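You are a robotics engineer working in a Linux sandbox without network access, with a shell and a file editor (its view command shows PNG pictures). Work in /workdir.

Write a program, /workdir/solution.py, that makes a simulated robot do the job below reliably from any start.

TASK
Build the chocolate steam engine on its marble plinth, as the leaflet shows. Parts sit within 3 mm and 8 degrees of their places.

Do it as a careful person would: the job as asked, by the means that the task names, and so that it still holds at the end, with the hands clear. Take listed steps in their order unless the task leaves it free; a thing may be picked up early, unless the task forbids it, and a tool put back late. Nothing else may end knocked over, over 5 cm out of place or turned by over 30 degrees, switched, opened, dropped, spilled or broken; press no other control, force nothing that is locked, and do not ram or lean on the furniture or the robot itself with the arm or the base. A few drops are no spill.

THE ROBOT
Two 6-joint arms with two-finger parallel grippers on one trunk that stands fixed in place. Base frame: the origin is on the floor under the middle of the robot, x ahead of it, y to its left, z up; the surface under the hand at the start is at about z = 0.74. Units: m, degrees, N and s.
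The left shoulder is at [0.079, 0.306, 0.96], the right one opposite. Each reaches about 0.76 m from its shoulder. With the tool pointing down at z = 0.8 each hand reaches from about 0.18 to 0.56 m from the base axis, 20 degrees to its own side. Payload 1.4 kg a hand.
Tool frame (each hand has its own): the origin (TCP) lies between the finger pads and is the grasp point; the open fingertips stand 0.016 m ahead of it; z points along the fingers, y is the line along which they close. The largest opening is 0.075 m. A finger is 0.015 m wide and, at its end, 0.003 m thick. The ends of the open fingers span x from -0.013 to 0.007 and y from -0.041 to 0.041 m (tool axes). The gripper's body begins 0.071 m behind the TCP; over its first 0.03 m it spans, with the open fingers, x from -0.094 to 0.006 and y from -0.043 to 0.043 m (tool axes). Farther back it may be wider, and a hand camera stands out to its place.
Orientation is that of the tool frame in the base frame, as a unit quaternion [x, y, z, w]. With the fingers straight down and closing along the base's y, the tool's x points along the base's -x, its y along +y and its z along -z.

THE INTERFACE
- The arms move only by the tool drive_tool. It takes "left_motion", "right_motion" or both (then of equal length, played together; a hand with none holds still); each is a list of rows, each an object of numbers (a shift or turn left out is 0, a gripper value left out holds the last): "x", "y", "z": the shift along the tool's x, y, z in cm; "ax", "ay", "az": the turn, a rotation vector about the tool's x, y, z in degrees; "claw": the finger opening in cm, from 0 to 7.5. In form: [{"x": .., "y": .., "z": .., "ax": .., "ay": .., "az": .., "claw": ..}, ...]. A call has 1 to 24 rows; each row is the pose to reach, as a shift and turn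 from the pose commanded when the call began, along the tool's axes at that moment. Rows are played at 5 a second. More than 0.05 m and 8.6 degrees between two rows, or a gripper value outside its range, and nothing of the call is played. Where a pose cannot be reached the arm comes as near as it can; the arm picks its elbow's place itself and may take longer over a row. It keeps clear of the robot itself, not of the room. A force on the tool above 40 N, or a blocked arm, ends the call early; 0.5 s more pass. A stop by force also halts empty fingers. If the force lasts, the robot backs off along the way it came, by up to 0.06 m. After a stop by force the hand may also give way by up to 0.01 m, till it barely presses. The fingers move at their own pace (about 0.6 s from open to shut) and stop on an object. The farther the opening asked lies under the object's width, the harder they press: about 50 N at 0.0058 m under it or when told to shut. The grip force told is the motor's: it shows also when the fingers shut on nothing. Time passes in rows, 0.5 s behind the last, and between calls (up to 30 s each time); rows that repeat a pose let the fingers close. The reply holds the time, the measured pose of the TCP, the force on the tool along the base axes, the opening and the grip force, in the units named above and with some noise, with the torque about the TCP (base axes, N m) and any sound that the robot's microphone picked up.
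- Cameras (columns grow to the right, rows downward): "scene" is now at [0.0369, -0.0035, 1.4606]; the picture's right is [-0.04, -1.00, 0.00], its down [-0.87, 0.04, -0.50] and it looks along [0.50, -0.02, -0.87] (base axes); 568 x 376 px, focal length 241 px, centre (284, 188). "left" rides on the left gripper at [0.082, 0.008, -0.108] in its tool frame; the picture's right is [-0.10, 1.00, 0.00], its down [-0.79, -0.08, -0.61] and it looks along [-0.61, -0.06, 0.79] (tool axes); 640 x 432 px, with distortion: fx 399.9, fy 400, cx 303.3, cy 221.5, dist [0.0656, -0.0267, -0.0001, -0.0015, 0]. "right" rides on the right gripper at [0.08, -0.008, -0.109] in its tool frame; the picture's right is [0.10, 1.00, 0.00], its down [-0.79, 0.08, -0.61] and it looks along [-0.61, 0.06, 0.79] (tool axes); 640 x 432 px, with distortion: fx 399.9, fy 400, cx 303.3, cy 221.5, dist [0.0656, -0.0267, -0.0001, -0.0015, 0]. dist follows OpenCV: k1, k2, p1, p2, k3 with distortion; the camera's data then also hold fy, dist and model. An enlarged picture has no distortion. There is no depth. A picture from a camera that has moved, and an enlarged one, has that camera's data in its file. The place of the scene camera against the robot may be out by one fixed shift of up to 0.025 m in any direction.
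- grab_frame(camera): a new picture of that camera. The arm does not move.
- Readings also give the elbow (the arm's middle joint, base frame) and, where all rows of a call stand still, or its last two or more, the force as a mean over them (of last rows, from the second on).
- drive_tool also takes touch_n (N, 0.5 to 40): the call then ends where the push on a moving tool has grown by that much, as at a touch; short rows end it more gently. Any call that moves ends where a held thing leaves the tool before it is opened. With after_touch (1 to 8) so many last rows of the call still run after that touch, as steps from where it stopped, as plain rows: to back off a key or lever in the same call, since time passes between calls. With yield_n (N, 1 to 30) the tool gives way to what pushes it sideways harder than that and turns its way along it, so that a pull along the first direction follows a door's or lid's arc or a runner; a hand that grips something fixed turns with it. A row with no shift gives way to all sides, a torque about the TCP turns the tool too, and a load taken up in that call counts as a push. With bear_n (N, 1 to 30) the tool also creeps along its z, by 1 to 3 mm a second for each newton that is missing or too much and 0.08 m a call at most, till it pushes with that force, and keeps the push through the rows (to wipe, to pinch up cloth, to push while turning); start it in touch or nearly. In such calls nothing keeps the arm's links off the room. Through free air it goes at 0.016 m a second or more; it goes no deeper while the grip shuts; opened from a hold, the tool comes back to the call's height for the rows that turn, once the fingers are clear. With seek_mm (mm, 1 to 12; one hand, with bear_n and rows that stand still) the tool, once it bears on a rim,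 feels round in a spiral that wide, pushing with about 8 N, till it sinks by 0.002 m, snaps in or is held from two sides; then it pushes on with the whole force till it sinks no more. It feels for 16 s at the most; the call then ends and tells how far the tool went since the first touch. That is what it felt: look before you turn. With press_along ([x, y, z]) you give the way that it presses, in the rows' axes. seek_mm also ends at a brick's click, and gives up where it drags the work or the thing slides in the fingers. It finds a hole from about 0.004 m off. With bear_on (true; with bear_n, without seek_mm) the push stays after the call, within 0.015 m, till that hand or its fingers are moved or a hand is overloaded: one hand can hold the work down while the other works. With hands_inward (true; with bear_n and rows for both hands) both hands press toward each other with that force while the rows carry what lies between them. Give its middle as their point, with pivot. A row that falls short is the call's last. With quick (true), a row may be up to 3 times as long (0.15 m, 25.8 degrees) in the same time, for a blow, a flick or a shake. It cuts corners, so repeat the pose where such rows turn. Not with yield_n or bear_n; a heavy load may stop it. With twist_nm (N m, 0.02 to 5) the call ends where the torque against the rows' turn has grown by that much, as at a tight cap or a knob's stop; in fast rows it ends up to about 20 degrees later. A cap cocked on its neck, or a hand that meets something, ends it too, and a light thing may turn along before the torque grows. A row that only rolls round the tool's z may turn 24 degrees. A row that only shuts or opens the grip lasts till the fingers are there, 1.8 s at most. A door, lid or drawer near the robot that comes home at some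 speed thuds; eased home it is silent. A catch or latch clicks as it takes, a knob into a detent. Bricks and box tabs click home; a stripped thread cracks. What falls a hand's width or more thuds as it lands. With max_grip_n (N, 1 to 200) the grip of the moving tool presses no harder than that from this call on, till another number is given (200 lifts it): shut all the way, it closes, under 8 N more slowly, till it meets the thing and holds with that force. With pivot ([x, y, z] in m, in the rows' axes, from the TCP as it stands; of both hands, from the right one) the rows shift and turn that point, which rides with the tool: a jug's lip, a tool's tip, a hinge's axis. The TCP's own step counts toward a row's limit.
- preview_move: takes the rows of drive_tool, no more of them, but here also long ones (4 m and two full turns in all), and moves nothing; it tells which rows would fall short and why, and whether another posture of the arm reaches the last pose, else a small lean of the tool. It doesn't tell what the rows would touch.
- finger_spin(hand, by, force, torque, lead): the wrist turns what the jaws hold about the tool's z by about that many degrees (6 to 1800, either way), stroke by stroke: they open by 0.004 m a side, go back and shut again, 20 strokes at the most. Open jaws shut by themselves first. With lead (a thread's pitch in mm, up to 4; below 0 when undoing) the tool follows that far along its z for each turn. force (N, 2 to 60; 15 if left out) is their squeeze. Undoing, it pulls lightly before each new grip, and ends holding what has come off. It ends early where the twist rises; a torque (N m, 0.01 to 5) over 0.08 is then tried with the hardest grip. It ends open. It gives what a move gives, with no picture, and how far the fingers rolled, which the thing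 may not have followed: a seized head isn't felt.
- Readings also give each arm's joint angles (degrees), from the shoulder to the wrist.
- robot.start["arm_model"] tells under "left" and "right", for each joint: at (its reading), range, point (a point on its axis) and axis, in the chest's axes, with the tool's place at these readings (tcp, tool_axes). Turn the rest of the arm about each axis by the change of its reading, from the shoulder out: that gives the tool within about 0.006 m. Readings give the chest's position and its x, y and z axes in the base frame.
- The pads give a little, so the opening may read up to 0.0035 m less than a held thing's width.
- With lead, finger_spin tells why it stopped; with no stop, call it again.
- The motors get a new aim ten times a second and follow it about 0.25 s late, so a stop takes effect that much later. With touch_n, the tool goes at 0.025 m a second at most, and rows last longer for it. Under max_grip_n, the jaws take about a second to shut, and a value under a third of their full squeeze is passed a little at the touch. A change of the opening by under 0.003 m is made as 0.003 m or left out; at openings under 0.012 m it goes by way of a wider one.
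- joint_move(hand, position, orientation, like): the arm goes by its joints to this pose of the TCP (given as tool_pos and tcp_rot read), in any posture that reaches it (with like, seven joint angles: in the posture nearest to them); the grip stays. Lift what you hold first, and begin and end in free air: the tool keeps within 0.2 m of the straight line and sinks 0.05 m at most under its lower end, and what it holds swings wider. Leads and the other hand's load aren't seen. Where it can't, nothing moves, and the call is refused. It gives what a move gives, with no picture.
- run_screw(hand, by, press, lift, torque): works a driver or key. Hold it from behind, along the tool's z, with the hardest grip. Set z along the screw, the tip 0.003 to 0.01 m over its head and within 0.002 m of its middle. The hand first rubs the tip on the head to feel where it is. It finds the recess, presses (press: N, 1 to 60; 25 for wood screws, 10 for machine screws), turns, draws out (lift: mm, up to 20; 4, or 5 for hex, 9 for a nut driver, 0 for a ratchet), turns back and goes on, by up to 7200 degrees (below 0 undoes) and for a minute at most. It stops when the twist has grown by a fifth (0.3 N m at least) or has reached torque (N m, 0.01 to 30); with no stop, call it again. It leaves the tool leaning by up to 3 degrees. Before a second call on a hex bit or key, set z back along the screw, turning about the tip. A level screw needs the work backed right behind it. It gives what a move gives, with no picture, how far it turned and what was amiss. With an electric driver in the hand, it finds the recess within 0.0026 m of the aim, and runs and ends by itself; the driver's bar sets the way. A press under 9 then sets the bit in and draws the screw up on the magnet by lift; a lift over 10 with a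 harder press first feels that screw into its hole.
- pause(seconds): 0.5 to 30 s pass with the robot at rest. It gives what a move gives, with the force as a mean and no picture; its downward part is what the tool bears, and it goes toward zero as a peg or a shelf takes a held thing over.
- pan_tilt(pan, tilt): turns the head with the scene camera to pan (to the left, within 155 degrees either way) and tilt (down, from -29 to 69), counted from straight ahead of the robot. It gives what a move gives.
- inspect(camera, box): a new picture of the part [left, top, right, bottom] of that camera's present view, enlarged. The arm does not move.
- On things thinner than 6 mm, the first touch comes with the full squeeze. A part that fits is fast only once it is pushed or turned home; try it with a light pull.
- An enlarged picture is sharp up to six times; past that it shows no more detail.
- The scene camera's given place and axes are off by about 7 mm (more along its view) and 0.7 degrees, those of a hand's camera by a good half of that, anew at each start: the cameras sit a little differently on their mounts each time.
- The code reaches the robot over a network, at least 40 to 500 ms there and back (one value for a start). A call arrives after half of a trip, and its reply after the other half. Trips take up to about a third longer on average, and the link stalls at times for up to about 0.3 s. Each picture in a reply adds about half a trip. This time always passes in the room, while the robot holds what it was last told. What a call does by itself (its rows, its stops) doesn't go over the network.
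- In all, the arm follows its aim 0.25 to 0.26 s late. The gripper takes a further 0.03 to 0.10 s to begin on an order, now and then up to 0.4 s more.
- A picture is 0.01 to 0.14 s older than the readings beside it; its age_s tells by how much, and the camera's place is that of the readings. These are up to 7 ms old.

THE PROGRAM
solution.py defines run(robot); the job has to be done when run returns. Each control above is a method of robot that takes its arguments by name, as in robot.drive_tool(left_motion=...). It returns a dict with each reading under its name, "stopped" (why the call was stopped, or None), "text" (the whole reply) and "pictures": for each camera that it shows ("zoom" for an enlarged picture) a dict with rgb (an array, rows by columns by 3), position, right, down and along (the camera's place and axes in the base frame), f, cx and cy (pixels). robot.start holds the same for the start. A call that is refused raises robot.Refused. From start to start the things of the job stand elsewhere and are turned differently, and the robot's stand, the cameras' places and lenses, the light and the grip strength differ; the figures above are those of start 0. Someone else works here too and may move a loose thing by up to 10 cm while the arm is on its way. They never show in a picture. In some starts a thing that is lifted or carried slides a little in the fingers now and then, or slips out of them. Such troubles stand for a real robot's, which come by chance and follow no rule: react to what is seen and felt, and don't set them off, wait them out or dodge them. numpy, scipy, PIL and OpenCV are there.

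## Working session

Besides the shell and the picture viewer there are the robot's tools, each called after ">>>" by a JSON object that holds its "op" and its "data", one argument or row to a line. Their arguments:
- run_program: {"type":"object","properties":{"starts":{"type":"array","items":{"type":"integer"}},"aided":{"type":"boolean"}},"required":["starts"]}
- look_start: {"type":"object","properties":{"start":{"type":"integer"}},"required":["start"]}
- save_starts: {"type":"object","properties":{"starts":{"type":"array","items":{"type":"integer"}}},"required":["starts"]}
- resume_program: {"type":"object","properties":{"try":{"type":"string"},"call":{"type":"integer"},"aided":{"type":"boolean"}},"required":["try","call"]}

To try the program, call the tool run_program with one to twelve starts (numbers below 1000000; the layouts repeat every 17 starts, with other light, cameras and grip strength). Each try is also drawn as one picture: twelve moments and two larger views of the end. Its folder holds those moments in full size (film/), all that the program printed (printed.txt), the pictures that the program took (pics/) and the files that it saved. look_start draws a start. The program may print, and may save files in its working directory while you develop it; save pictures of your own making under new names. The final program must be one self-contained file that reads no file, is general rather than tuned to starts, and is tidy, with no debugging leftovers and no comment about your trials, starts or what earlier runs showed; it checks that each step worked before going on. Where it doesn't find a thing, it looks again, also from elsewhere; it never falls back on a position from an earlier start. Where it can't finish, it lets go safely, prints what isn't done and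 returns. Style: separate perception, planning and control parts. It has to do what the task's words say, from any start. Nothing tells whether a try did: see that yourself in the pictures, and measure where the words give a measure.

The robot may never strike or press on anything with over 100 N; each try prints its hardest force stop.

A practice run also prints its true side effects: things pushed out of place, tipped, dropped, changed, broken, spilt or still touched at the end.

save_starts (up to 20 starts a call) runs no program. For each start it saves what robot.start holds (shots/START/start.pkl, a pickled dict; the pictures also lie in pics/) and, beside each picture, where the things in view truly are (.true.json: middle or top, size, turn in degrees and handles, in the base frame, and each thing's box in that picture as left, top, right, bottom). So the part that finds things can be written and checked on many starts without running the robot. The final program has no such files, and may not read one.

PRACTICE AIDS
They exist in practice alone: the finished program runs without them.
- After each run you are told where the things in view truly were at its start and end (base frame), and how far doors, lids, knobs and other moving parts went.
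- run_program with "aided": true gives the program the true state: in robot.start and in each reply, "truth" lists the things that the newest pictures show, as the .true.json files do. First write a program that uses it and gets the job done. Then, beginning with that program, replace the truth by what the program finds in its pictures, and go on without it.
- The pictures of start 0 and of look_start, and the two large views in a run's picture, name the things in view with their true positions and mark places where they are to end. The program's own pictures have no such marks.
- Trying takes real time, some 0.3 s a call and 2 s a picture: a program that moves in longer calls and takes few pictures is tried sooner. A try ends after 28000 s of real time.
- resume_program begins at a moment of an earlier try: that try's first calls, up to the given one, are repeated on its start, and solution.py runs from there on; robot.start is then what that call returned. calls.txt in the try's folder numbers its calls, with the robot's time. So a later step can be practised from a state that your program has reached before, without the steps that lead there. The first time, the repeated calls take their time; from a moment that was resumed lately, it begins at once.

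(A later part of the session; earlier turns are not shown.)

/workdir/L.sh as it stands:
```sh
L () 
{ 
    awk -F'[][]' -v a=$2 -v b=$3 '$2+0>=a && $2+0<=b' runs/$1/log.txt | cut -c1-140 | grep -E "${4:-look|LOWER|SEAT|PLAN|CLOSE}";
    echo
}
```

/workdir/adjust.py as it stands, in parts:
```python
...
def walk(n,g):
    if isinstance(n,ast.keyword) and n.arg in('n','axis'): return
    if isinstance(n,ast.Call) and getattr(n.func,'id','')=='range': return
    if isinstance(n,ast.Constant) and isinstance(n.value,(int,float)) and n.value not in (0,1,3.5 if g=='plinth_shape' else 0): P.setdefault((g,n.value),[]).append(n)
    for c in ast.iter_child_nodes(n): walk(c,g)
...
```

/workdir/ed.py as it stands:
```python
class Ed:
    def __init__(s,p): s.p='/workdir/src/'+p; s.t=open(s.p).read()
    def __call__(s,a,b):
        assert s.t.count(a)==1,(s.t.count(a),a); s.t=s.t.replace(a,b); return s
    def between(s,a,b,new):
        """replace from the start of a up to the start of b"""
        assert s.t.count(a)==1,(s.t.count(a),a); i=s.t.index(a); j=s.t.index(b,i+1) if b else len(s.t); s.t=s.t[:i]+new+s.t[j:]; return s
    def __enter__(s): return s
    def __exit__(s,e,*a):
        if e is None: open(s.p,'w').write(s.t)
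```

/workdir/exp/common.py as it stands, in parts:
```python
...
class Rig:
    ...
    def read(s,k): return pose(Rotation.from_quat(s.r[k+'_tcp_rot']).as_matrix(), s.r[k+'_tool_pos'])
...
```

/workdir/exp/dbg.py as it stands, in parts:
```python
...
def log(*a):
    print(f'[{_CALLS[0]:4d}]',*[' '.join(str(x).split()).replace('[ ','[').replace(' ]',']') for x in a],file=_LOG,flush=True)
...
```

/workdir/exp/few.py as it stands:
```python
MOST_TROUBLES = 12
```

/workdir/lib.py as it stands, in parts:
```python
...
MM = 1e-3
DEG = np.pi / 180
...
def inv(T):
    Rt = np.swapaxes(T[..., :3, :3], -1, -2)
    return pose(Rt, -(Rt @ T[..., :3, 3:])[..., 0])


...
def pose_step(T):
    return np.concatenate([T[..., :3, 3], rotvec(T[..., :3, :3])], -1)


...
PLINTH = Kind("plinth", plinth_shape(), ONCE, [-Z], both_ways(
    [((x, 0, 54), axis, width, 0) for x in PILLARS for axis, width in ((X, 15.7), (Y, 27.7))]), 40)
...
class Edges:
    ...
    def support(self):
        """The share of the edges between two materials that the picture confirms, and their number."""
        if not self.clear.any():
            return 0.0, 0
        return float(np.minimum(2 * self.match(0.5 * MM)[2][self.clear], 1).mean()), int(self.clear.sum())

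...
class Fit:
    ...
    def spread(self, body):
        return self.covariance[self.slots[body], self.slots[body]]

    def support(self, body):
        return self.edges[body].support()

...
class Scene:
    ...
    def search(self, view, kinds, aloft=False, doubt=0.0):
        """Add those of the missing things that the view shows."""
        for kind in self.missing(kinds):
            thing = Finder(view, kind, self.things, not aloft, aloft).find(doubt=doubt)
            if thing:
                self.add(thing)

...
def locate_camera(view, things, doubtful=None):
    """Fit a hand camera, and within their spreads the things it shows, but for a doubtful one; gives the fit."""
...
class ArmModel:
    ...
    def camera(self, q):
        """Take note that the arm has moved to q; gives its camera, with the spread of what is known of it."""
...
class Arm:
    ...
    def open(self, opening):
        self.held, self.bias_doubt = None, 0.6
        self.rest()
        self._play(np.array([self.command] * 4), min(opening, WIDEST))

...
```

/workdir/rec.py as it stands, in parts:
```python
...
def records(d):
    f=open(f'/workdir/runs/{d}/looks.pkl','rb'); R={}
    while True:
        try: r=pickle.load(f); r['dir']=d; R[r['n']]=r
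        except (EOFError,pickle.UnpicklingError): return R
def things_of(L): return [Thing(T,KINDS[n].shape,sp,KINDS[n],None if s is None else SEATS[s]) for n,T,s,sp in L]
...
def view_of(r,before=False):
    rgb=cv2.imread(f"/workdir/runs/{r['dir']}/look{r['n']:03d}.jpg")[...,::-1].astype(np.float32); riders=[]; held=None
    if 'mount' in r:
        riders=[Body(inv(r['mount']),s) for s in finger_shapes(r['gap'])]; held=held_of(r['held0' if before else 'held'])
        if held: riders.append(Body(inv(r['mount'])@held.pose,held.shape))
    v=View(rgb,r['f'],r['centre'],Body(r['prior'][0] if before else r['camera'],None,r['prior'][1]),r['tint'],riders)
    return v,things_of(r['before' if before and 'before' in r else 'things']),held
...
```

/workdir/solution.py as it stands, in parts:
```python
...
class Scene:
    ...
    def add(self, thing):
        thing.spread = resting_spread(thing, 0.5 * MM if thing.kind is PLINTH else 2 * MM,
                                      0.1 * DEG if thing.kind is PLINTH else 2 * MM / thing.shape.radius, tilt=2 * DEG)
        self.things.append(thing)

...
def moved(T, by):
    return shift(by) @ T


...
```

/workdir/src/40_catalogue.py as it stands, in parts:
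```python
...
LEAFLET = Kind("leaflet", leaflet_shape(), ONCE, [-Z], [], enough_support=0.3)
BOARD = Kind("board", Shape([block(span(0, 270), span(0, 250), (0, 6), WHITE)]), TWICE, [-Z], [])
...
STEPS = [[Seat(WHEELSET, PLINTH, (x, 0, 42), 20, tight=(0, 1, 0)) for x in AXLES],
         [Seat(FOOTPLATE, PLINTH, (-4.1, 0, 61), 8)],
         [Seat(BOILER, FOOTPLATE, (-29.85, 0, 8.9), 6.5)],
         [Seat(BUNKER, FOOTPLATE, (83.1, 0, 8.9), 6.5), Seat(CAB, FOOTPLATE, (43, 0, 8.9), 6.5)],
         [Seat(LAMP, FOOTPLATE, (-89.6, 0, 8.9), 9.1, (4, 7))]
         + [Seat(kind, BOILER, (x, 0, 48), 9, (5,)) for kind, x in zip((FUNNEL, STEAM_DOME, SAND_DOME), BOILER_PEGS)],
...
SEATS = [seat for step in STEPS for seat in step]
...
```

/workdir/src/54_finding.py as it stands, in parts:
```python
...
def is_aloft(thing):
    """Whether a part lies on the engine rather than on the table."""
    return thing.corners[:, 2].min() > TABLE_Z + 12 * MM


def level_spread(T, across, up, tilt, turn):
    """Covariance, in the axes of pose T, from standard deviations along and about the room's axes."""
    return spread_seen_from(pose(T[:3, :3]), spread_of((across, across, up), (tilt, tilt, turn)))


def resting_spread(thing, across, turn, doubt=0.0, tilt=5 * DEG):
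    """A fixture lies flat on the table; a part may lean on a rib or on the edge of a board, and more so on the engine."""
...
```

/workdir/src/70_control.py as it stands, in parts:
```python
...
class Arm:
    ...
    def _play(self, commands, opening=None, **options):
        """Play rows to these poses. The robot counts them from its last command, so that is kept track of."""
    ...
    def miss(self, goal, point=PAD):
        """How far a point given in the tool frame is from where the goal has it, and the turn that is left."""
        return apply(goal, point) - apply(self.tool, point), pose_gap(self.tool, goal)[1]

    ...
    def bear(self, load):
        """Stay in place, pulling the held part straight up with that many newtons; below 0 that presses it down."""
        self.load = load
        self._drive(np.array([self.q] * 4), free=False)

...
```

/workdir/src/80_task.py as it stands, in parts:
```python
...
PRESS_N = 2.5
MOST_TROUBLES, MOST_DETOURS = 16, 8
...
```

View /workdir/tmp/b.png

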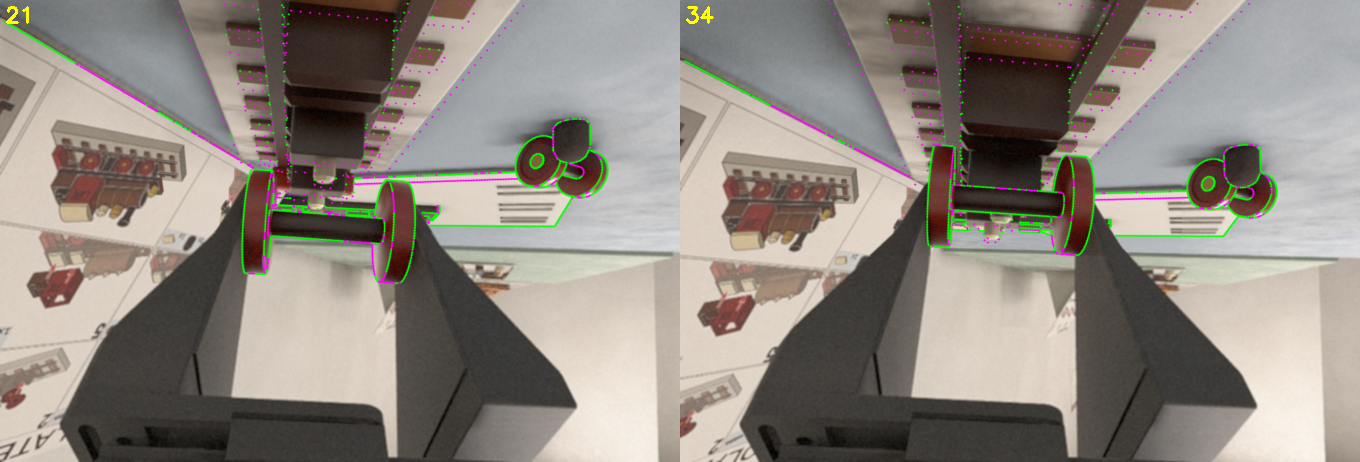

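```bash
cd /workdir && cat > tmp/t.py <<'EOF'
from rec import *
R=records('028_start21')
for n in (18,19,20,21,23,33,34):
    r=R[n]; out=[]
    for mode in ('all','engine','near','engine+wide'):
        v,T,h=view_of(r,True); P=[t for t in T if t.kind is PLINTH][0]
        if mode.startswith('engine'): T=[P]
        if mode=='near': T=[t for t in T if np.linalg.norm(t.centre-v.eye)<.25]
        if 'wide' in mode: v.camera.spread=v.camera.spread*4
        c0=v.camera.pose; f=locate_camera(v,T); out.append(f'{mode} {f.support(P)[0]:.2f} {pose_step(inv(c0)@v.camera.pose)*U}')
    print(n,np.sqrt(np.diag(r['prior'][1]))*U,'online',pose_step(inv(c0)@r['camera'])*U); print('   ',*out,sep='\n    ')
EOF
python3 -c "exec(open('tmp/t.py').read())"; . ./L.sh; L 028_start21 40 106 "look|SURV|ENG" | cut -c1-120
```

```text
18 [0.95 0.96 0.8  0.16 0.16 0.15] online [ 0.79 -0.22 -0.02  0.    0.11 -0.02]
   
    all 0.66 [ 0.91 -0.22 -0.05  0.    0.09 -0.01]
    engine 0.62 [ 0.75 -0.11 -0.02 -0.02  0.07  0.01]
    near 0.64 [ 1.01 -0.2  -0.17 -0.02  0.03  0.01]
    engine+wide 0.62 [ 1.26 -0.4  -0.13 -0.05  0.05  0.03]
19 [1.12 1.17 1.02 0.2  0.2  0.19] online [ 0.34 -0.56 -0.29  0.02 -0.   -0.08]
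   
    all 0.60 [ 0.41 -0.58 -0.39  0.02 -0.01 -0.07]
    engine 0.50 [ 0.44 -0.39 -0.58  0.    0.03  0.02]
    near 0.57 [ 0.21 -0.39 -0.44 -0.01  0.04  0.01]
    engine+wide 0.51 [ 1.17 -0.71 -0.73  0.01 -0.13  0.07]
20 [1.01 0.98 0.86 0.18 0.18 0.18] online [ 0.49 -0.08 -0.23  0.04 -0.06 -0.  ]
   
    all 0.67 [ 0.55 -0.11 -0.29  0.04 -0.06 -0.  ]
    engine 0.65 [ 0.49 -0.08 -0.53  0.01 -0.04  0.02]
    near 0.65 [ 0.48 -0.16 -0.46 -0.   -0.06  0.02]
    engine+wide 0.66 [ 0.71 -0.25 -0.86 -0.02 -0.05  0.01]
21 [1.8  1.91 1.8  0.37 0.31 0.36] online [-0.97 -3.67 -1.99 -0.2  -0.21 -0.05]
   
    all 0.91 [-0.98 -3.66 -2.03 -0.2  -0.21 -0.05]
    engine 0.90 [-1.01 -0.1  -1.53  0.01 -0.12 -0.14]
    near 0.90 [-1.01 -0.1  -1.53  0.01 -0.12 -0.14]
    engine+wide 0.88 [-1.   -0.21 -1.79 -0.03 -0.12 -0.19]
23 [0.9  1.07 0.84 0.15 0.15 0.16] online [ 0.16  0.02 -0.38 -0.04 -0.09 -0.01]
   
    all 0.91 [ 0.18  0.02 -0.41 -0.04 -0.1  -0.01]
    engine 0.90 [ 0.22  0.68 -0.05  0.02 -0.08 -0.01]
    near 0.90 [ 0.22  0.68 -0.05  0.02 -0.08 -0.01]
    engine+wide 0.90 [ 0.36  1.56 -0.12  0.04 -0.11 -0.05]
33 [1.85 1.9  1.7  0.34 0.32 0.35] online [ 0.34 -1.4  -0.87 -0.1  -0.06 -0.07]
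   
    all 0.88 [ 0.32 -1.36 -0.86 -0.09 -0.06 -0.07]
    engine 0.86 [ 0.23  0.37 -0.75  0.02 -0.03 -0.02]
    near 0.86 [ 0.23  0.37 -0.75  0.02 -0.03 -0.02]
    engine+wide 0.87 [ 0.42  0.45 -0.82 -0.01 -0.05 -0.09]
34 [0.9  1.12 0.87 0.15 0.15 0.16] online [-0.35 -0.43  0.05  0.16 -0.01  0.  ]
   
    all 0.83 [-0.3  -0.36 -0.1   0.17 -0.03  0.  ]
    engine 0.81 [-0.28  0.33 -0.39  0.02 -0.05 -0.02]
    near 0.81 [-0.28  0.33 -0.39  0.02 -0.05 -0.02]
    engine+wide 0.84 [-0.35  0.7  -0.43  0.03 -0.07 -0.03]
[  43] look6 d=3.0mm 0.4deg sup 0.73  
[  48] look7 d=3.6mm 0.6deg sup 0.78 plin:0.53/381 
[  54] look8 d=4.3mm 0.4deg sup 0.75  
[  58] look9 d=1.6mm 0.1deg sup 0.62  
[  79] SURVEY10 missing []
[  83] look11 d=0.8mm 0.4deg sup 0.89  
[  88] look12 d=1.1mm 0.3deg sup 0.88  
[  93] look13 d=1.2mm 0.2deg sup 0.86  
[  98] look14 d=1.9mm 0.3deg sup 0.76  
[ 102] look15 d=1.4mm 0.2deg sup 0.79  
[ 106] look16 d=2.7mm 0.4deg sup 0.79  
```

```bash
cd /workdir && cat > tmp/e.py <<'EOF'
exec(open('/workdir/ed.py').read())
with Ed('56_scene.py') as R:
    R('''FIXTURES = [PLINTH, LEAFLET, BOARD, BOARD]
PARTS = sorted((seat.kind for seat in SEATS), key=lambda kind: -kind.shape.radius)
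''','')
    R('''        thing.spread = resting_spread(thing, 0.5 * MM if thing.kind is PLINTH else 2 * MM,
                                      0.1 * DEG if thing.kind is PLINTH else 2 * MM / thing.shape.radius, tilt=2 * DEG)
''','''        """Take a thing in. The plinth is what all else is measured from, so it has next to no spread."""
        across = (0.25 if thing.kind is PLINTH else 2) * MM
        thing.spread = resting_spread(thing, across, across / thing.shape.radius, tilt=2 * DEG)
''')
with Ed('40_catalogue.py') as R:
    R('''SEATS = [seat for step in STEPS for seat in step]
''','''SEATS = [seat for step in STEPS for seat in step]
FIXTURES = [PLINTH, LEAFLET, BOARD, BOARD]
PARTS = sorted((seat.kind for seat in SEATS), key=lambda kind: -kind.shape.radius)
''')
with Ed('54_finding.py') as R:
    R('''    if is_aloft(thing):
        return level_spread(thing.pose, across, 3 * MM, 2 * tilt, turn)
    if thing.kind.pinches:
        return level_spread(thing.pose, across, 1.5 * MM + doubt, min(tilt, 3 * MM / thing.shape.radius), turn)
    return level_spread(thing.pose, across, 0.2 * MM + doubt, 0.1 * DEG + doubt, turn)
''','''    if thing.kind not in PARTS:
        return level_spread(thing.pose, across, 0.2 * MM + doubt, 0.1 * DEG + doubt, turn)
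    if is_aloft(thing):
        return level_spread(thing.pose, across, 3 * MM, 2 * tilt, turn)
    return level_spread(thing.pose, across, 1.5 * MM + doubt, min(tilt, 3 * MM / thing.shape.radius), turn)
''')
    R("for deck in self.decks if self.kind.pinches\n","for deck in self.decks if self.kind in PARTS\n")
    R("        if self.kind.pinches:\n","        if self.kind in PARTS:\n")
EOF
python3 -c "exec(open('tmp/e.py').read())"; grep -n "pinches" src/5*.py src/80*; python3 build.py exp/dbg.py exp/few.py
python3 - <<'EOF'
import sys; sys.path.insert(0,'/workdir')
from rec import *
for s in (18,21,40,43,45,46,54):
    R=records(f'028_start{s}'); r=R[max(R)]; P=[t for t in things_of(r['things']) if t.kind is PLINTH][0].pose; print(s,(P[2,3]*1e3).round(2),P[:2,2]/DEG)
EOF
. ./L.sh; L 028_start21 625 720 | cut -c1-150
```

```text
18 739.95 [-0.36 -0.58]
21 740.58 [-0.44 -0.32]
40 740.01 [-0.59 -0.66]
43 740.56 [-0.56 -0.94]
45 740.01 [-0.04 -0.06]
46 740.77 [-0.22 -0.29]
54 741.25 [-0.67 -0.8 ]
[ 627] look114 d=3.9mm 0.6deg sup 0.91  
[ 631] look115 d=1.3mm 0.1deg sup 0.91  
[ 638] look116 d=1.2mm 0.0deg sup 0.94  
[ 641] CLOSE gap 41.8 F 10.0 moved [-0.6 0.7 0.2]
[ 645] look117 d=2.0mm 0.2deg sup 0.91  held 0.99/164 [0.2 0.1 0.1 0.1 -0.1 0.2]
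[ 645] PLAN cab in hand -> l cost 0.9/0 w43 seat6 (629,125,872) 30v yaw156 0s
[ 651] look118 d=3.6mm 0.2deg sup 0.95  held 0.97/167 [0. 0.1 -0.1 0.1 0.1 0.1]
[ 656] PLAN cab in hand -> l cost 4.1/0 w43 seat6 (630,125,872) 30v yaw156 0s
[ 661] look119 d=0.1mm 0.1deg sup 0.94  held 0.97/168 [0. 0. 0. -0. -0. 0.]
[ 669] look120 d=1.5mm 0.2deg sup 0.94  held 0.98/170 [-0. 0. -0. 0.1 0. 0.]
[ 674] look121 d=0.5mm 0.1deg sup 0.94  held 0.97/171 [0. -0. -0. -0. -0. -0.]
[ 678] look122 d=0.5mm 0.1deg sup 0.94  held 0.97/167 [-0. -0. 0. -0. -0. 0.]
[ 684] PLAN cab in hand -> l cost 12.8/0 w43 table (279,33,801) 30v yaw120 4s
[ 691] look123 d=2.0mm 0.3deg sup 0.88  held 1.00/162 [0. -0. 0.1 -0.1 -0.1 -0.1]
[ 695] look124 d=1.7mm 0.2deg sup 0.89  held 1.00/162 [0. -0. 0. -0. -0. -0.]
[ 699] look125 d=1.3mm 0.0deg sup 0.91  held 0.99/163 [0. -0. 0. -0. 0. 0.]
[ 706] look126 d=1.2mm 0.1deg sup 0.91  
[ 710] look127 d=3.7mm 0.4deg sup 0.94  
[ 715] look128 d=1.8mm 0.2deg sup 0.95  
[ 720] look129 d=2.7mm 0.4deg sup 0.96  
[ 720] PLAN cab (292,13,740) 0^ yaw-150 -> l cost 5.4/0 w42 seat6 (632,124,859) 30v yaw156 from (282,30,789) 30v yaw120 0s
```

```bash
cd /workdir && cat L.sh; awk -F'[][]' '$2>=645 && $2<=684' runs/028_start21/log.txt | cut -c1-140; awk -F'[][]' '$2>=1170 && $2<=1200' runs/028_start21/log.txt | cut -c1-140; grep -E "^(65[0-9]|66[0-9]) " runs/028_start21/calls.txt | cut -c1-200 | head -20
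```

```text
L () 
{ 
    awk -F'[][]' -v a=$2 -v b=$3 '$2+0>=a && $2+0<=b' runs/$1/log.txt | cut -c1-140 | grep -E "${4:-look|LOWER|SEAT|PLAN|CLOSE}";
    echo
}
[ 645] look117 d=2.0mm 0.2deg sup 0.91  held 0.99/164 [0.2 0.1 0.1 0.1 -0.1 0.2]
[ 645] PLAN cab in hand -> l cost 0.9/0 w43 seat6 (629,125,872) 30v yaw156 0s
[ 648] travel l q=[-19 60 31 57 -2 6] miss [0.5 1.2 6.] 0.7
[ 651] look118 d=3.6mm 0.2deg sup 0.95  held 0.97/167 [0. 0.1 -0.1 0.1 0.1 0.1]
[ 651] NARROW [-4. 0. 0.] 50 10
[ 655] TROUBLE the left arm doesn't get where it should
[ 656] line miss [1.2 -1. 2.4] 0.3 F=[-2. 0. -1.]
[ 656] PLAN cab in hand -> l cost 4.1/0 w43 seat6 (630,125,872) 30v yaw156 0s
[ 658] travel l q=[-19 59 33 54 -2 6] miss [0.4 0.2 7.8] 0.8
[ 661] look119 d=0.1mm 0.1deg sup 0.94  held 0.97/168 [0. 0. 0. -0. -0. 0.]
[ 661] NARROW [-4. 0. 0.] 50 10
[ 666] settle True n=5 to [0.3 -0.1 0.7] 0.1
[ 669] look120 d=1.5mm 0.2deg sup 0.94  held 0.98/170 [-0. 0. -0. 0.1 0. 0.]
[ 671] settle True n=2 to [-0.4 -0.5 0.1] 0.2
[ 674] look121 d=0.5mm 0.1deg sup 0.94  held 0.97/171 [0. -0. -0. -0. -0. -0.]
[ 675] settle True n=1 to [0.2 0.4 1.] 0.2
[ 678] look122 d=0.5mm 0.1deg sup 0.94  held 0.97/167 [-0. -0. 0. -0. -0. 0.]
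[ 679] line miss [0.8 -1.4 -0.5] 0.2 F=[4. -2. 0.]
[ 680] line miss [0.3 0. -0.5] 0.3 F=[-0. 0. -1.]
[ 682] line miss [-2.3 0.2 -5.] 0.7 F=[-2. 1. -1.]
[ 682] TROUBLE something is in the way of the cab
[ 684] line miss [-1.1 0.8 -4.8] 0.5 F=[-2. 0. -1.]
[ 684] PLAN cab in hand -> l cost 12.8/0 w43 table (279,33,801) 30v yaw120 4s
[1172] settle False n=4 to [-2.1 0.2 -4.1] 0.4
[1175] look206 d=0.9mm 0.1deg sup 0.92  held 0.96/123 [0. 0.1 0. 0.1 -0.1 -0.1]
[1176] settle True n=1 to [-0.4 0.3 0.7] 0.2
[1179] look207 d=0.1mm 0.1deg sup 0.93  held 0.85/123 [-0. -0. -0. -0.1 0. 0.1]
[1180] line miss [0.2 -0.1 -1.3] 0.2 F=[1. -1. 1.]
[1181] line miss [0.5 -0.1 0.] 0.2 F=[2. 0. -1.]
[1182] line miss [0.5 -0. 1.1] 0.3 F=[-4. 1. -1.]
[1183] line miss [1.8 0.1 2.4] 0.6 F=[-5. -0. -2.]
[1186] TROUBLE the left arm doesn't get where it should
[1187] line miss [0.7 -0.3 0.5] 0.1 F=[-3. -1. -0.]
[1187] PLAN truffle in hand -> l cost 7.2/0 w20 seat12 (672,153,853) 44v yaw125 0s
[1189] travel l q=[-10 62 32 48 -29 38] miss [1.3 -0. 6.] 0.5
[1192] look208 d=1.9mm 0.1deg sup 0.91  held 0.95/122 [-0. 0. -0. -0. 0.4 0.]
[1192] NARROW [1.4 1.4 0.] 24 12
[1193] line miss [-0.5 -1.5 -0.7] 0.4 F=[3. -0. -0.]
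[1194] settle True n=1 to [0.6 0.2 0.4] 0.2
[1197] look209 d=0.9mm 0.2deg sup 0.92  held 0.87/124 [0.1 -0. 0. 0. -0.4 -0.]
[1198] line miss [0.5 0. 2.5] 0.1 F=[-0. 0. -1.]
[1199] line miss [-1.4 -0. -1.5] 0.2 F=[1. -0. 1.]
650 1174.3 s inspect
651 1174.8 s inspect
652 1177.3 s drive_tool
653 1179.0 s drive_tool
654 1180.7 s drive_tool
655 1182.5 s pause
656 1184.9 s drive_tool
657 1187.6 s drive_tool
658 1189.5 s pause
659 1190.8 s pause
660 1191.2 s inspect
661 1191.8 s inspect
662 1194.3 s drive_tool
663 1196.2 s pause
664 1197.9 s drive_tool
665 1199.7 s pause
666 1201.4 s drive_tool
667 1202.8 s pause
668 1203.2 s inspect
669 1203.8 s inspect
```

```bash
cd /workdir && awk -F'[][]' '$2>=660 && $2<=690' runs/028_start45/log.txt | cut -c1-140; awk -F'[][]' '$2>=392 && $2<=530' runs/028_start46/log.txt | grep -v "settle\|line miss" | cut -c1-130
```

```text
[ 661] look120 d=0.4mm 0.1deg sup 0.79 plin:0.47/63 held 0.88/92 [-0.5 -0.1 2.1 -0.2 1.5 -0.]
[ 661] PLAN sand dome in hand -> l cost 0.0/0 w18 seat10 (409,154,884) 2v yaw-135 0s
[ 663] travel l q=[-18 28 83 69 1 -64] miss [-0.2 -0.6 0.4] 0.2
[ 666] look121 d=0.4mm 0.3deg sup 0.93  held 0.97/91 [-0. 0. -0.1 0. -0.4 0.]
[ 667] line miss [-0.3 0.4 0.5] 0.1 F=[-0. 0. 1.]
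[ 670] look122 d=0.8mm 0.1deg sup 0.90  held 0.96/78 [0.1 -0. -0.1 0.2 -0.9 -0.]
[ 671] line miss [-0.3 0.5 -1.7] 0.1 F=[-1. -0. -1.]
[ 673] line miss [-0.8 2.1 -4.4] 0.6 F=[1. -2. 2.]
[ 674] PRESS -2.5 went [-0.3 -0.3 -0.1] F=[1. -1. 1.]
[ 675] PRESS 0.1 went [-0.7 -0.3 1.1] F=[0. -0. 1.]
[ 678] look123 d=0.7mm 0.1deg sup 0.90  held 0.96/90 [-0.7 -0.4 -0.6 -2.4 -2. 0.1]
[ 678] LOWERED True [1.9 1.5 5.8] 2.4
[ 681] line miss [-0.5 0.3 -0.5] 0.1 F=[1. -0. -0.]
[ 684] look124 d=0.1mm 0.2deg sup 0.92  
[ 684] verdict sand dome -0.5 (0.86, 102) [3.7 0.7 4.] 20
[ 685] travel l q=[-36 17 89 67 11 48] miss [-0.1 -0.1 0.1] 0.3
[ 688] look125 d=1.3mm 0.1deg sup 0.91  
[ 688] verdict sand dome -0.5 (0.99, 87) [2.2 -0.8 8.5] 13
[ 688] TROUBLE the sand dome doesn't sit in its place
[ 688] SEATED False sand dome [2.2 -0.8 8.5] 12.7
[ 689] travel l q=[38 -30 90 80 0 0] miss [0.8 0.5 -0.3] 0.2
[ 393] look72 d=0.5mm 0.1deg sup 0.98  
[ 396] CLOSE gap 31.9 F 11.0 moved [1. 0. 0.6]
[ 400] look73 d=0.2mm 0.0deg sup 0.95  held 0.96/199 [-0.1 0. -0.4 -0. 0.1 0.1]
[ 400] PLAN bunker in hand -> r cost 0.1/0 w33 seat5 (341,62,832) 0v yaw174 0s
[ 402] travel r q=[48 53 53 72 1 54] miss [4.1 1.3 2.2] 0.6
[ 405] look74 d=1.4mm 0.1deg sup 0.86  held 0.97/151 [-0.3 -0.1 1.8 -0.2 3.3 -0.2]
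[ 409] look75 d=0.3mm 0.1deg sup 0.87  held 0.95/160 [0. 0. 0. -0. -0.1 -0.1]
[ 412] PRESS -2.5 went [1.4 -0.8 0.5] F=[0. -1. 4.]
[ 413] PRESS 0.2 went [0.5 0.5 2.2] F=[1. 1. 1.]
[ 416] look76 d=1.0mm 0.1deg sup 0.85  held 0.96/170 [-0. -0. -0. -0.1 0.1 -0.]
[ 416] LOWERED False [-0.6 1.7 9.8] 0.8
[ 422] look77 d=0.9mm 0.1deg sup 0.87  held 0.97/162 [0. 0. 0. 0.1 -0. 0.]
[ 428] look78 d=0.3mm 0.1deg sup 0.87  held 0.97/167 [-0. 0. -0. -0.1 0.1 -0.1]
[ 431] PRESS -2.5 went [0.5 -0.7 0.8] F=[0. 0. 1.]
[ 435] look79 d=0.5mm 0.0deg sup 0.87  held 0.98/162 [0. 0. -0. -0.1 0.1 -0.1]
[ 435] LOWERED False [0.2 -2.2 7.1] 1.2
[ 442] look80 d=0.6mm 0.1deg sup 0.87  held 0.98/163 [-0. -0. 0. 0.1 -0.1 0.1]
[ 445] PRESS -2.5 went [-0.4 0.1 0.2] F=[-0. -0. 3.]
[ 446] PRESS 0.2 went [0.4 1.4 3.4] F=[-2. -2. 0.]
[ 449] look81 d=0.7mm 0.1deg sup 0.86  held 0.96/172 [-0. 0. -0. 0.1 0.1 0.]
[ 449] LOWERED False [-0.2 -0.7 9.6] 0.4
[ 454] look82 d=0.7mm 0.1deg sup 0.87  held 0.97/158 [0. 0. -0. 0.1 0.1 -0.]
[ 456] PRESS -2.5 went [0.3 -0.4 -0.1] F=[-1. -2. 2.]
[ 457] PRESS 0.2 went [0.8 0.1 2.2] F=[-1. -2. 0.]
[ 460] look83 d=0.9mm 0.1deg sup 0.86  held 0.98/172 [0. -0. 0. -0.1 -0. -0.1]
[ 460] LOWERED False [-0.8 0.9 5.4] 0.5
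[ 467] look84 d=0.5mm 0.2deg sup 0.88  held 0.97/186 [-0. -0.1 -0. -0.3 0. -0.]
[ 471] look85 d=0.4mm 0.1deg sup 0.88  held 0.99/171 [0. 0.2 -0.1 0.8 0.1 0.4]
[ 473] PRESS -2.5 went [-0. -0.8 -0.4] F=[0. -0. 2.]
[ 477] look86 d=0.5mm 0.0deg sup 0.87  held 0.99/174 [-0. -0.1 0.1 -0.6 0. -0.3]
[ 477] LOWERED False [1.1 -1.1 3.6] 0.6
[ 483] look87 d=0.1mm 0.1deg sup 0.86  held 0.96/167 [-0. -0. -0. 0. 0.1 0.]
[ 485] PRESS -2.5 went [-0.5 -0.3 -1.3] F=[2. 1. 2.]
[ 486] PRESS 0.2 went [-0.1 0.2 2.] F=[1. 2. 1.]
[ 489] look88 d=0.3mm 0.0deg sup 0.87  held 0.98/170 [0. 0. 0. -0.1 -0. -0.1]
[ 489] LOWERED False [-1. -1.7 3.7] 0.8
[ 490] TROUBLE the bunker doesn't go into its place
[ 491] PLAN bunker in hand -> r cost 4.0/0 w33 table (287,-159,763) 3v yaw-150 1s
[ 492] travel r q=[33 19 127 29 0 3] miss [0.9 -0.4 -0.8] 0.3
[ 495] look89 d=1.4mm 0.6deg sup 0.86  held 0.98/184 [-0.1 -0. 0.1 0.2 0. 0.2]
[ 499] look90 d=0.7mm 0.2deg sup 0.82  held 0.96/181 [-0. 0. 0. -0.1 -0. -0.]
[ 503] look91 d=0.7mm 0.3deg sup 0.72 plin:0.46/45 held 0.87/188 [0. -0.1 -0. -0.2 -0.1 -0.]
[ 511] look92 d=0.1mm 0.4deg sup 0.90  
[ 511] identified bunker [-1.3 -1.6 0.9] 0.3 views 1
[ 512] travel r q=[-38 -30 90 80 0 0] miss [-0.5 0.5 -3.1] 0.3
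[ 512] INSPECT
[ 513] travel l q=[-27 16 87 76 -2 1] miss [1.1 3.1 2.2] 0.5
[ 516] look93 d=2.1mm 0.2deg sup 0.82 boar:0.04/171 
[ 517] travel l q=[-31 14 90 75 -2 102] miss [-0.7 -1.3 -0.2] 0.1
[ 520] look94 d=1.8mm 0.2deg sup 0.90  
[ 522] travel l q=[-22 -31 140 40 -5 -70] miss [-0.3 1.7 -1.9] 0.2
[ 525] look95 d=1.7mm 0.3deg sup 0.96  
[ 525] PLAN bunker (290,-160,741) 2^ yaw120 -> l cost 0.4/0 w32 seat5 (345,61,833) 0v yaw175 from (291,-159,763) 2v yaw30 0s
[ 527] travel l q=[-68 63 47 67 -1 80] miss [-1. -0.3 -3.2] 0.4
[ 530] look96 d=1.6mm 0.1deg sup 0.97  
[ 530] identified bunker [-0.5 0.3 0.4] 1.4 views 1
```

```bash
cd /workdir && python3 - <<'EOF'
import glob,re,numpy as np
rows=[]
for f in sorted(glob.glob('runs/0[12]*_start*/log.txt')):
    if int(f[5:8])<17: continue
    L=open(f).read().split('\n')
    for i,l in enumerate(L):
        m=re.search(r'LOWERED True \[(.*)\] (.*)',l)
        if m:
            o=np.array(m[1].split(),float); s=next((x for x in L[i:i+25] if 'SEATED' in x),'')
            rows.append((f[5:-8],o,m[2],s[7:].split('[')[0]))
print(len(rows), np.percentile([r[1][2] for r in rows],[5,25,50,75,95]))
for r in rows:
    if r[1][2]>3.2 or 'False' in r[3]: print(*r)
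EOF
```

```text
370 [-1.155  0.     0.4    0.8    1.855]
017_start20 [-0.8 -0.   4.4] 2.4 SEATED True lamp 
017_start30 [1.  1.2 4.6] 1.0 SEATED True truffle 
021_start7 [1.2 2.1 1.3] 3.0 SEATED False truffle 
024_start7 [ 0.4 -0.1  1.5] 0.3 SEATED False truffle 
028_start43 [ 1.4 -0.1  4.3] 1.4 SEATED True lamp 
028_start45 [1.9 1.5 5.8] 2.4 SEATED False sand dome 
028_start54 [ 2.1 -0.2  3.6] 1.6 SEATED True lamp 
```

```bash
cd /workdir && cat > tmp/e.py <<'EOF'
exec(open('/workdir/ed.py').read())
with Ed('70_control.py') as R:
    R('''    def hold(self, part):''','''    def press(self, force):
        """Press the held part straight down with about that force, and ease off by what the joints have given."""
        before, weight = self.reading, self.load
        self.bear(-force)
        self.load = weight
        self._play(np.array([moved(self.reading, np.clip((before - self.reading)[2, 3], 0, 2 * MM) * Z)] * 3))

    def hold(self, part):''')
    R("if attempt >= 2 and np.linalg.norm(offset) > 6 * MM:","if attempt >= 2 and np.linalg.norm(offset) > 7.5 * MM:")
    R("if self.miss(step, point)[0][2] < -4.5 * MM:","if self.miss(step, point)[0][2] < -6 * MM:")
with Ed('80_task.py') as R:
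    R('''            arm.bear(-PRESS_N)
            arm.bear(arm.held.kind.weight_n)
''','''            arm.press(PRESS_N)
''')
    R('''        return np.linalg.norm(offset[:2]) < (2.5 if entry < 5 * MM else 4) * MM and offset[2] < np.clip(entry - 3 * MM, 2.5 * MM, 6 * MM) and angle < 10 * DEG
''','''        across, up = 2.5 * MM if entry < 5 * MM else 4 * MM, np.clip(entry - 3 * MM, 2.5 * MM, 5 * MM)
        return np.linalg.norm(offset[:2]) < across and offset[2] < up and angle < 10 * DEG
''')
    R("MOST_TROUBLES, MOST_DETOURS = 16, 8","MOST_TROUBLES, MOST_DETOURS = 24, 8")
EOF
python3 -c "exec(open('tmp/e.py').read())"; cat build.py; python3 build.py; awk 'length>120 {print FILENAME":"FNR": "$0}' src/*.py | sed 's/^src\///' ; python3 - <<'EOF'
import ast,re,collections
s=open('/workdir/solution.py').read(); t=ast.parse(s)
names=collections.Counter(re.findall(r'[A-Za-z_]\w*',s))
defs=set()
for n in ast.walk(t):
    if isinstance(n,(ast.FunctionDef,ast.ClassDef)): defs.add(n.name)
    if isinstance(n,ast.Name) and isinstance(n.ctx,ast.Store): defs.add(n.id)
    if isinstance(n,ast.Attribute) and isinstance(n.ctx,ast.Store): defs.add(n.attr)
    if isinstance(n,ast.alias): defs.add(n.asname or n.name)
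    if isinstance(n,ast.arg): defs.add(n.arg)
print('once:',[d for d in defs if names[d]<2])
for f in ast.walk(t):
    if isinstance(f,ast.FunctionDef):
        loads={n.id for n in ast.walk(f) if isinstance(n,ast.Name) and isinstance(n.ctx,ast.Load)}
        st={n.id for n in ast.walk(f) if isinstance(n,ast.Name) and isinstance(n.ctx,ast.Store)}|{a.arg for a in f.args.args}
        u=[x for x in st-loads if x not in('_','self')]
        if u: print(f.name,u)
EOF
```

```text
"""build.py [main.py] : concatenate src/*.py (+ an experiment) into solution.py; lib.py is always the plain library."""
import sys,glob
parts=''.join(open(f).read() for f in sorted(glob.glob('/workdir/src/*.py')))
open('/workdir/lib.py','w').write(parts)
extra=''.join('\n\n'+open(f).read() for f in sys.argv[1:])
open('/workdir/solution.py','w').write(parts+extra)
40_catalogue.py:21:     pieces = [block(span(0, 250), span(0, 109.8), (0, 17.8), WHITE), block((108.8, 118.1), span(0, 59.3), (26, 40), RED)]
40_catalogue.py:150:     return Kind(name, shape, turns_about(Z, 24), downs, pinches + both_ways([((0, 0, length / 2), Z, length, 3)]), grip_n,
40_catalogue.py:180: SAND_DOME = round_kind("sand dome", [[(0, 9), (13.1, 9), (17, 5.1)]], CREAM, [-Z, Z, X], [(8, 18, 0), (11, 18, 1)], (135,))
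50_pictures.py:182:     return np.where(expected[..., None] == UNKNOWN, 2 * like - 1, surprise) * ~view.covered(view.placed_riders(), stride)[..., None]
52_fitting.py:144:                 for slot, columns in zip((self.slots.get(edges.view.camera), self.slots.get(edges.body), swell), blocks):
54_finding.py:30:     """A fixture lies flat on the table; a part may lean on a rib or on the edge of a board, and more so on the engine."""
54_finding.py:87:         self.decks = [t for t in known if t.kind is BOARD or (aloft and t.kind in DECKS and (t.seat or t.kind is PLINTH))]
54_finding.py:109:         heat = sum(weight * np.minimum(cv2.GaussianBlur(shown[..., m], (0, 0), blur), shares[m]) for m, weight in weights.items())
56_scene.py:90:         walls = [block((0, 1000), mirrored(s, np.max(s * across, initial=550) + 30, 3000), (0, 1600), GREY) for s in BOTH]
56_scene.py:161:         fit = Fit(view, shown, [body], [body], [(body, guess)], (4 * MM, 2 * MM, 1.2 * MM) if window else (2 * MM, 1.2 * MM))
56_scene.py:174:     fit = Fit(view, [t for t in others if view.may_show(t)] + [twin], [twin], [twin], reaches=(4 * MM, 2 * MM, 1.2 * MM))
56_scene.py:309:         """Joint readings, within the limits, that take a point of the tool where pose T has it, turned as alike as can be."""
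60_grasping.py:74:         pieces = [piece for piece in shape.pieces if np.maximum(piece.low - contact, contact - piece.high).max() < 8 * MM]
60_grasping.py:87:         around = rot(np.arange(0, 2 * np.pi - 1e-6, step)[:, None] * axis) @ np.stack([across, axis, np.cross(across, axis)], 1)
60_grasping.py:154:         g, s = np.nonzero(np.einsum("sj,gj->gs", (T @ planner.kind.symmetries)[:, 2, :3], self.frames[:, :3, 2]) < -0.15)
60_grasping.py:196:         cost += BLIND_COST * np.minimum(1 - clearance(tools, LINE_OF_SIGHT, planner.obstacles, 6 * MM, False) / (6 * MM), 1)
60_grasping.py:200:             these, shut, apart = np.flatnonzero((sizes == (width, opening)).all(1)), hand_balls(width), hand_balls(opening)
60_grasping.py:260:         self.widths, self.openings, self.fees, self.risks = np.array([(g.width, g.opening, g.cost, g.risk) for g in grasps]).T
62_paths.py:80:     swing, tilt, roll = np.reshape(np.meshgrid(np.arange(-45, 46, 15), np.arange(-15, 61, 15), np.arange(-105, 106, 15)),
64_sliding.py:25:     """The tool pose at which the shut fingertips bear on a far part, and the shift that draws it in; None if none does."""
64_sliding.py:39:     fine = touches.any(0) & (room > 1 * DEG) & (clear > 1 * MM) & (clearance(tools, balls, [thing], 1 * MM, False) > -1.5 * MM)
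64_sliding.py:65:     poses = poses[stays_clear(plinth, [blend(plinth.pose, T, 1.1) for T in poses], scene.without(plinth) + scene.bounds)]
80_task.py:43:         """Look, and make sure that the engine stands where it did; gives the view and how many of its edges are in it."""
80_task.py:45:         share, count = (fit or Fit(view, self.scene.things, self.scene.engine(), [], reaches=[1.2 * MM])).overall_support(
80_task.py:102:         """Count a part as seated unless the pictures show otherwise; then it is loose again or, if it is gone, missing."""
80_task.py:120:         """Look the engine over from three sides for missing parts, and closely at each that doesn't show in its place."""
80_task.py:287:         parts = [t for kind in kinds for t in sorted(self.scene.loose(kind), key=lambda t: np.linalg.norm(t.centre - here))]
80_task.py:389:         """Let the part down till it is that far over its goal, pressing gently if it sticks; tells whether it got there."""
once: ['angle_between']
```

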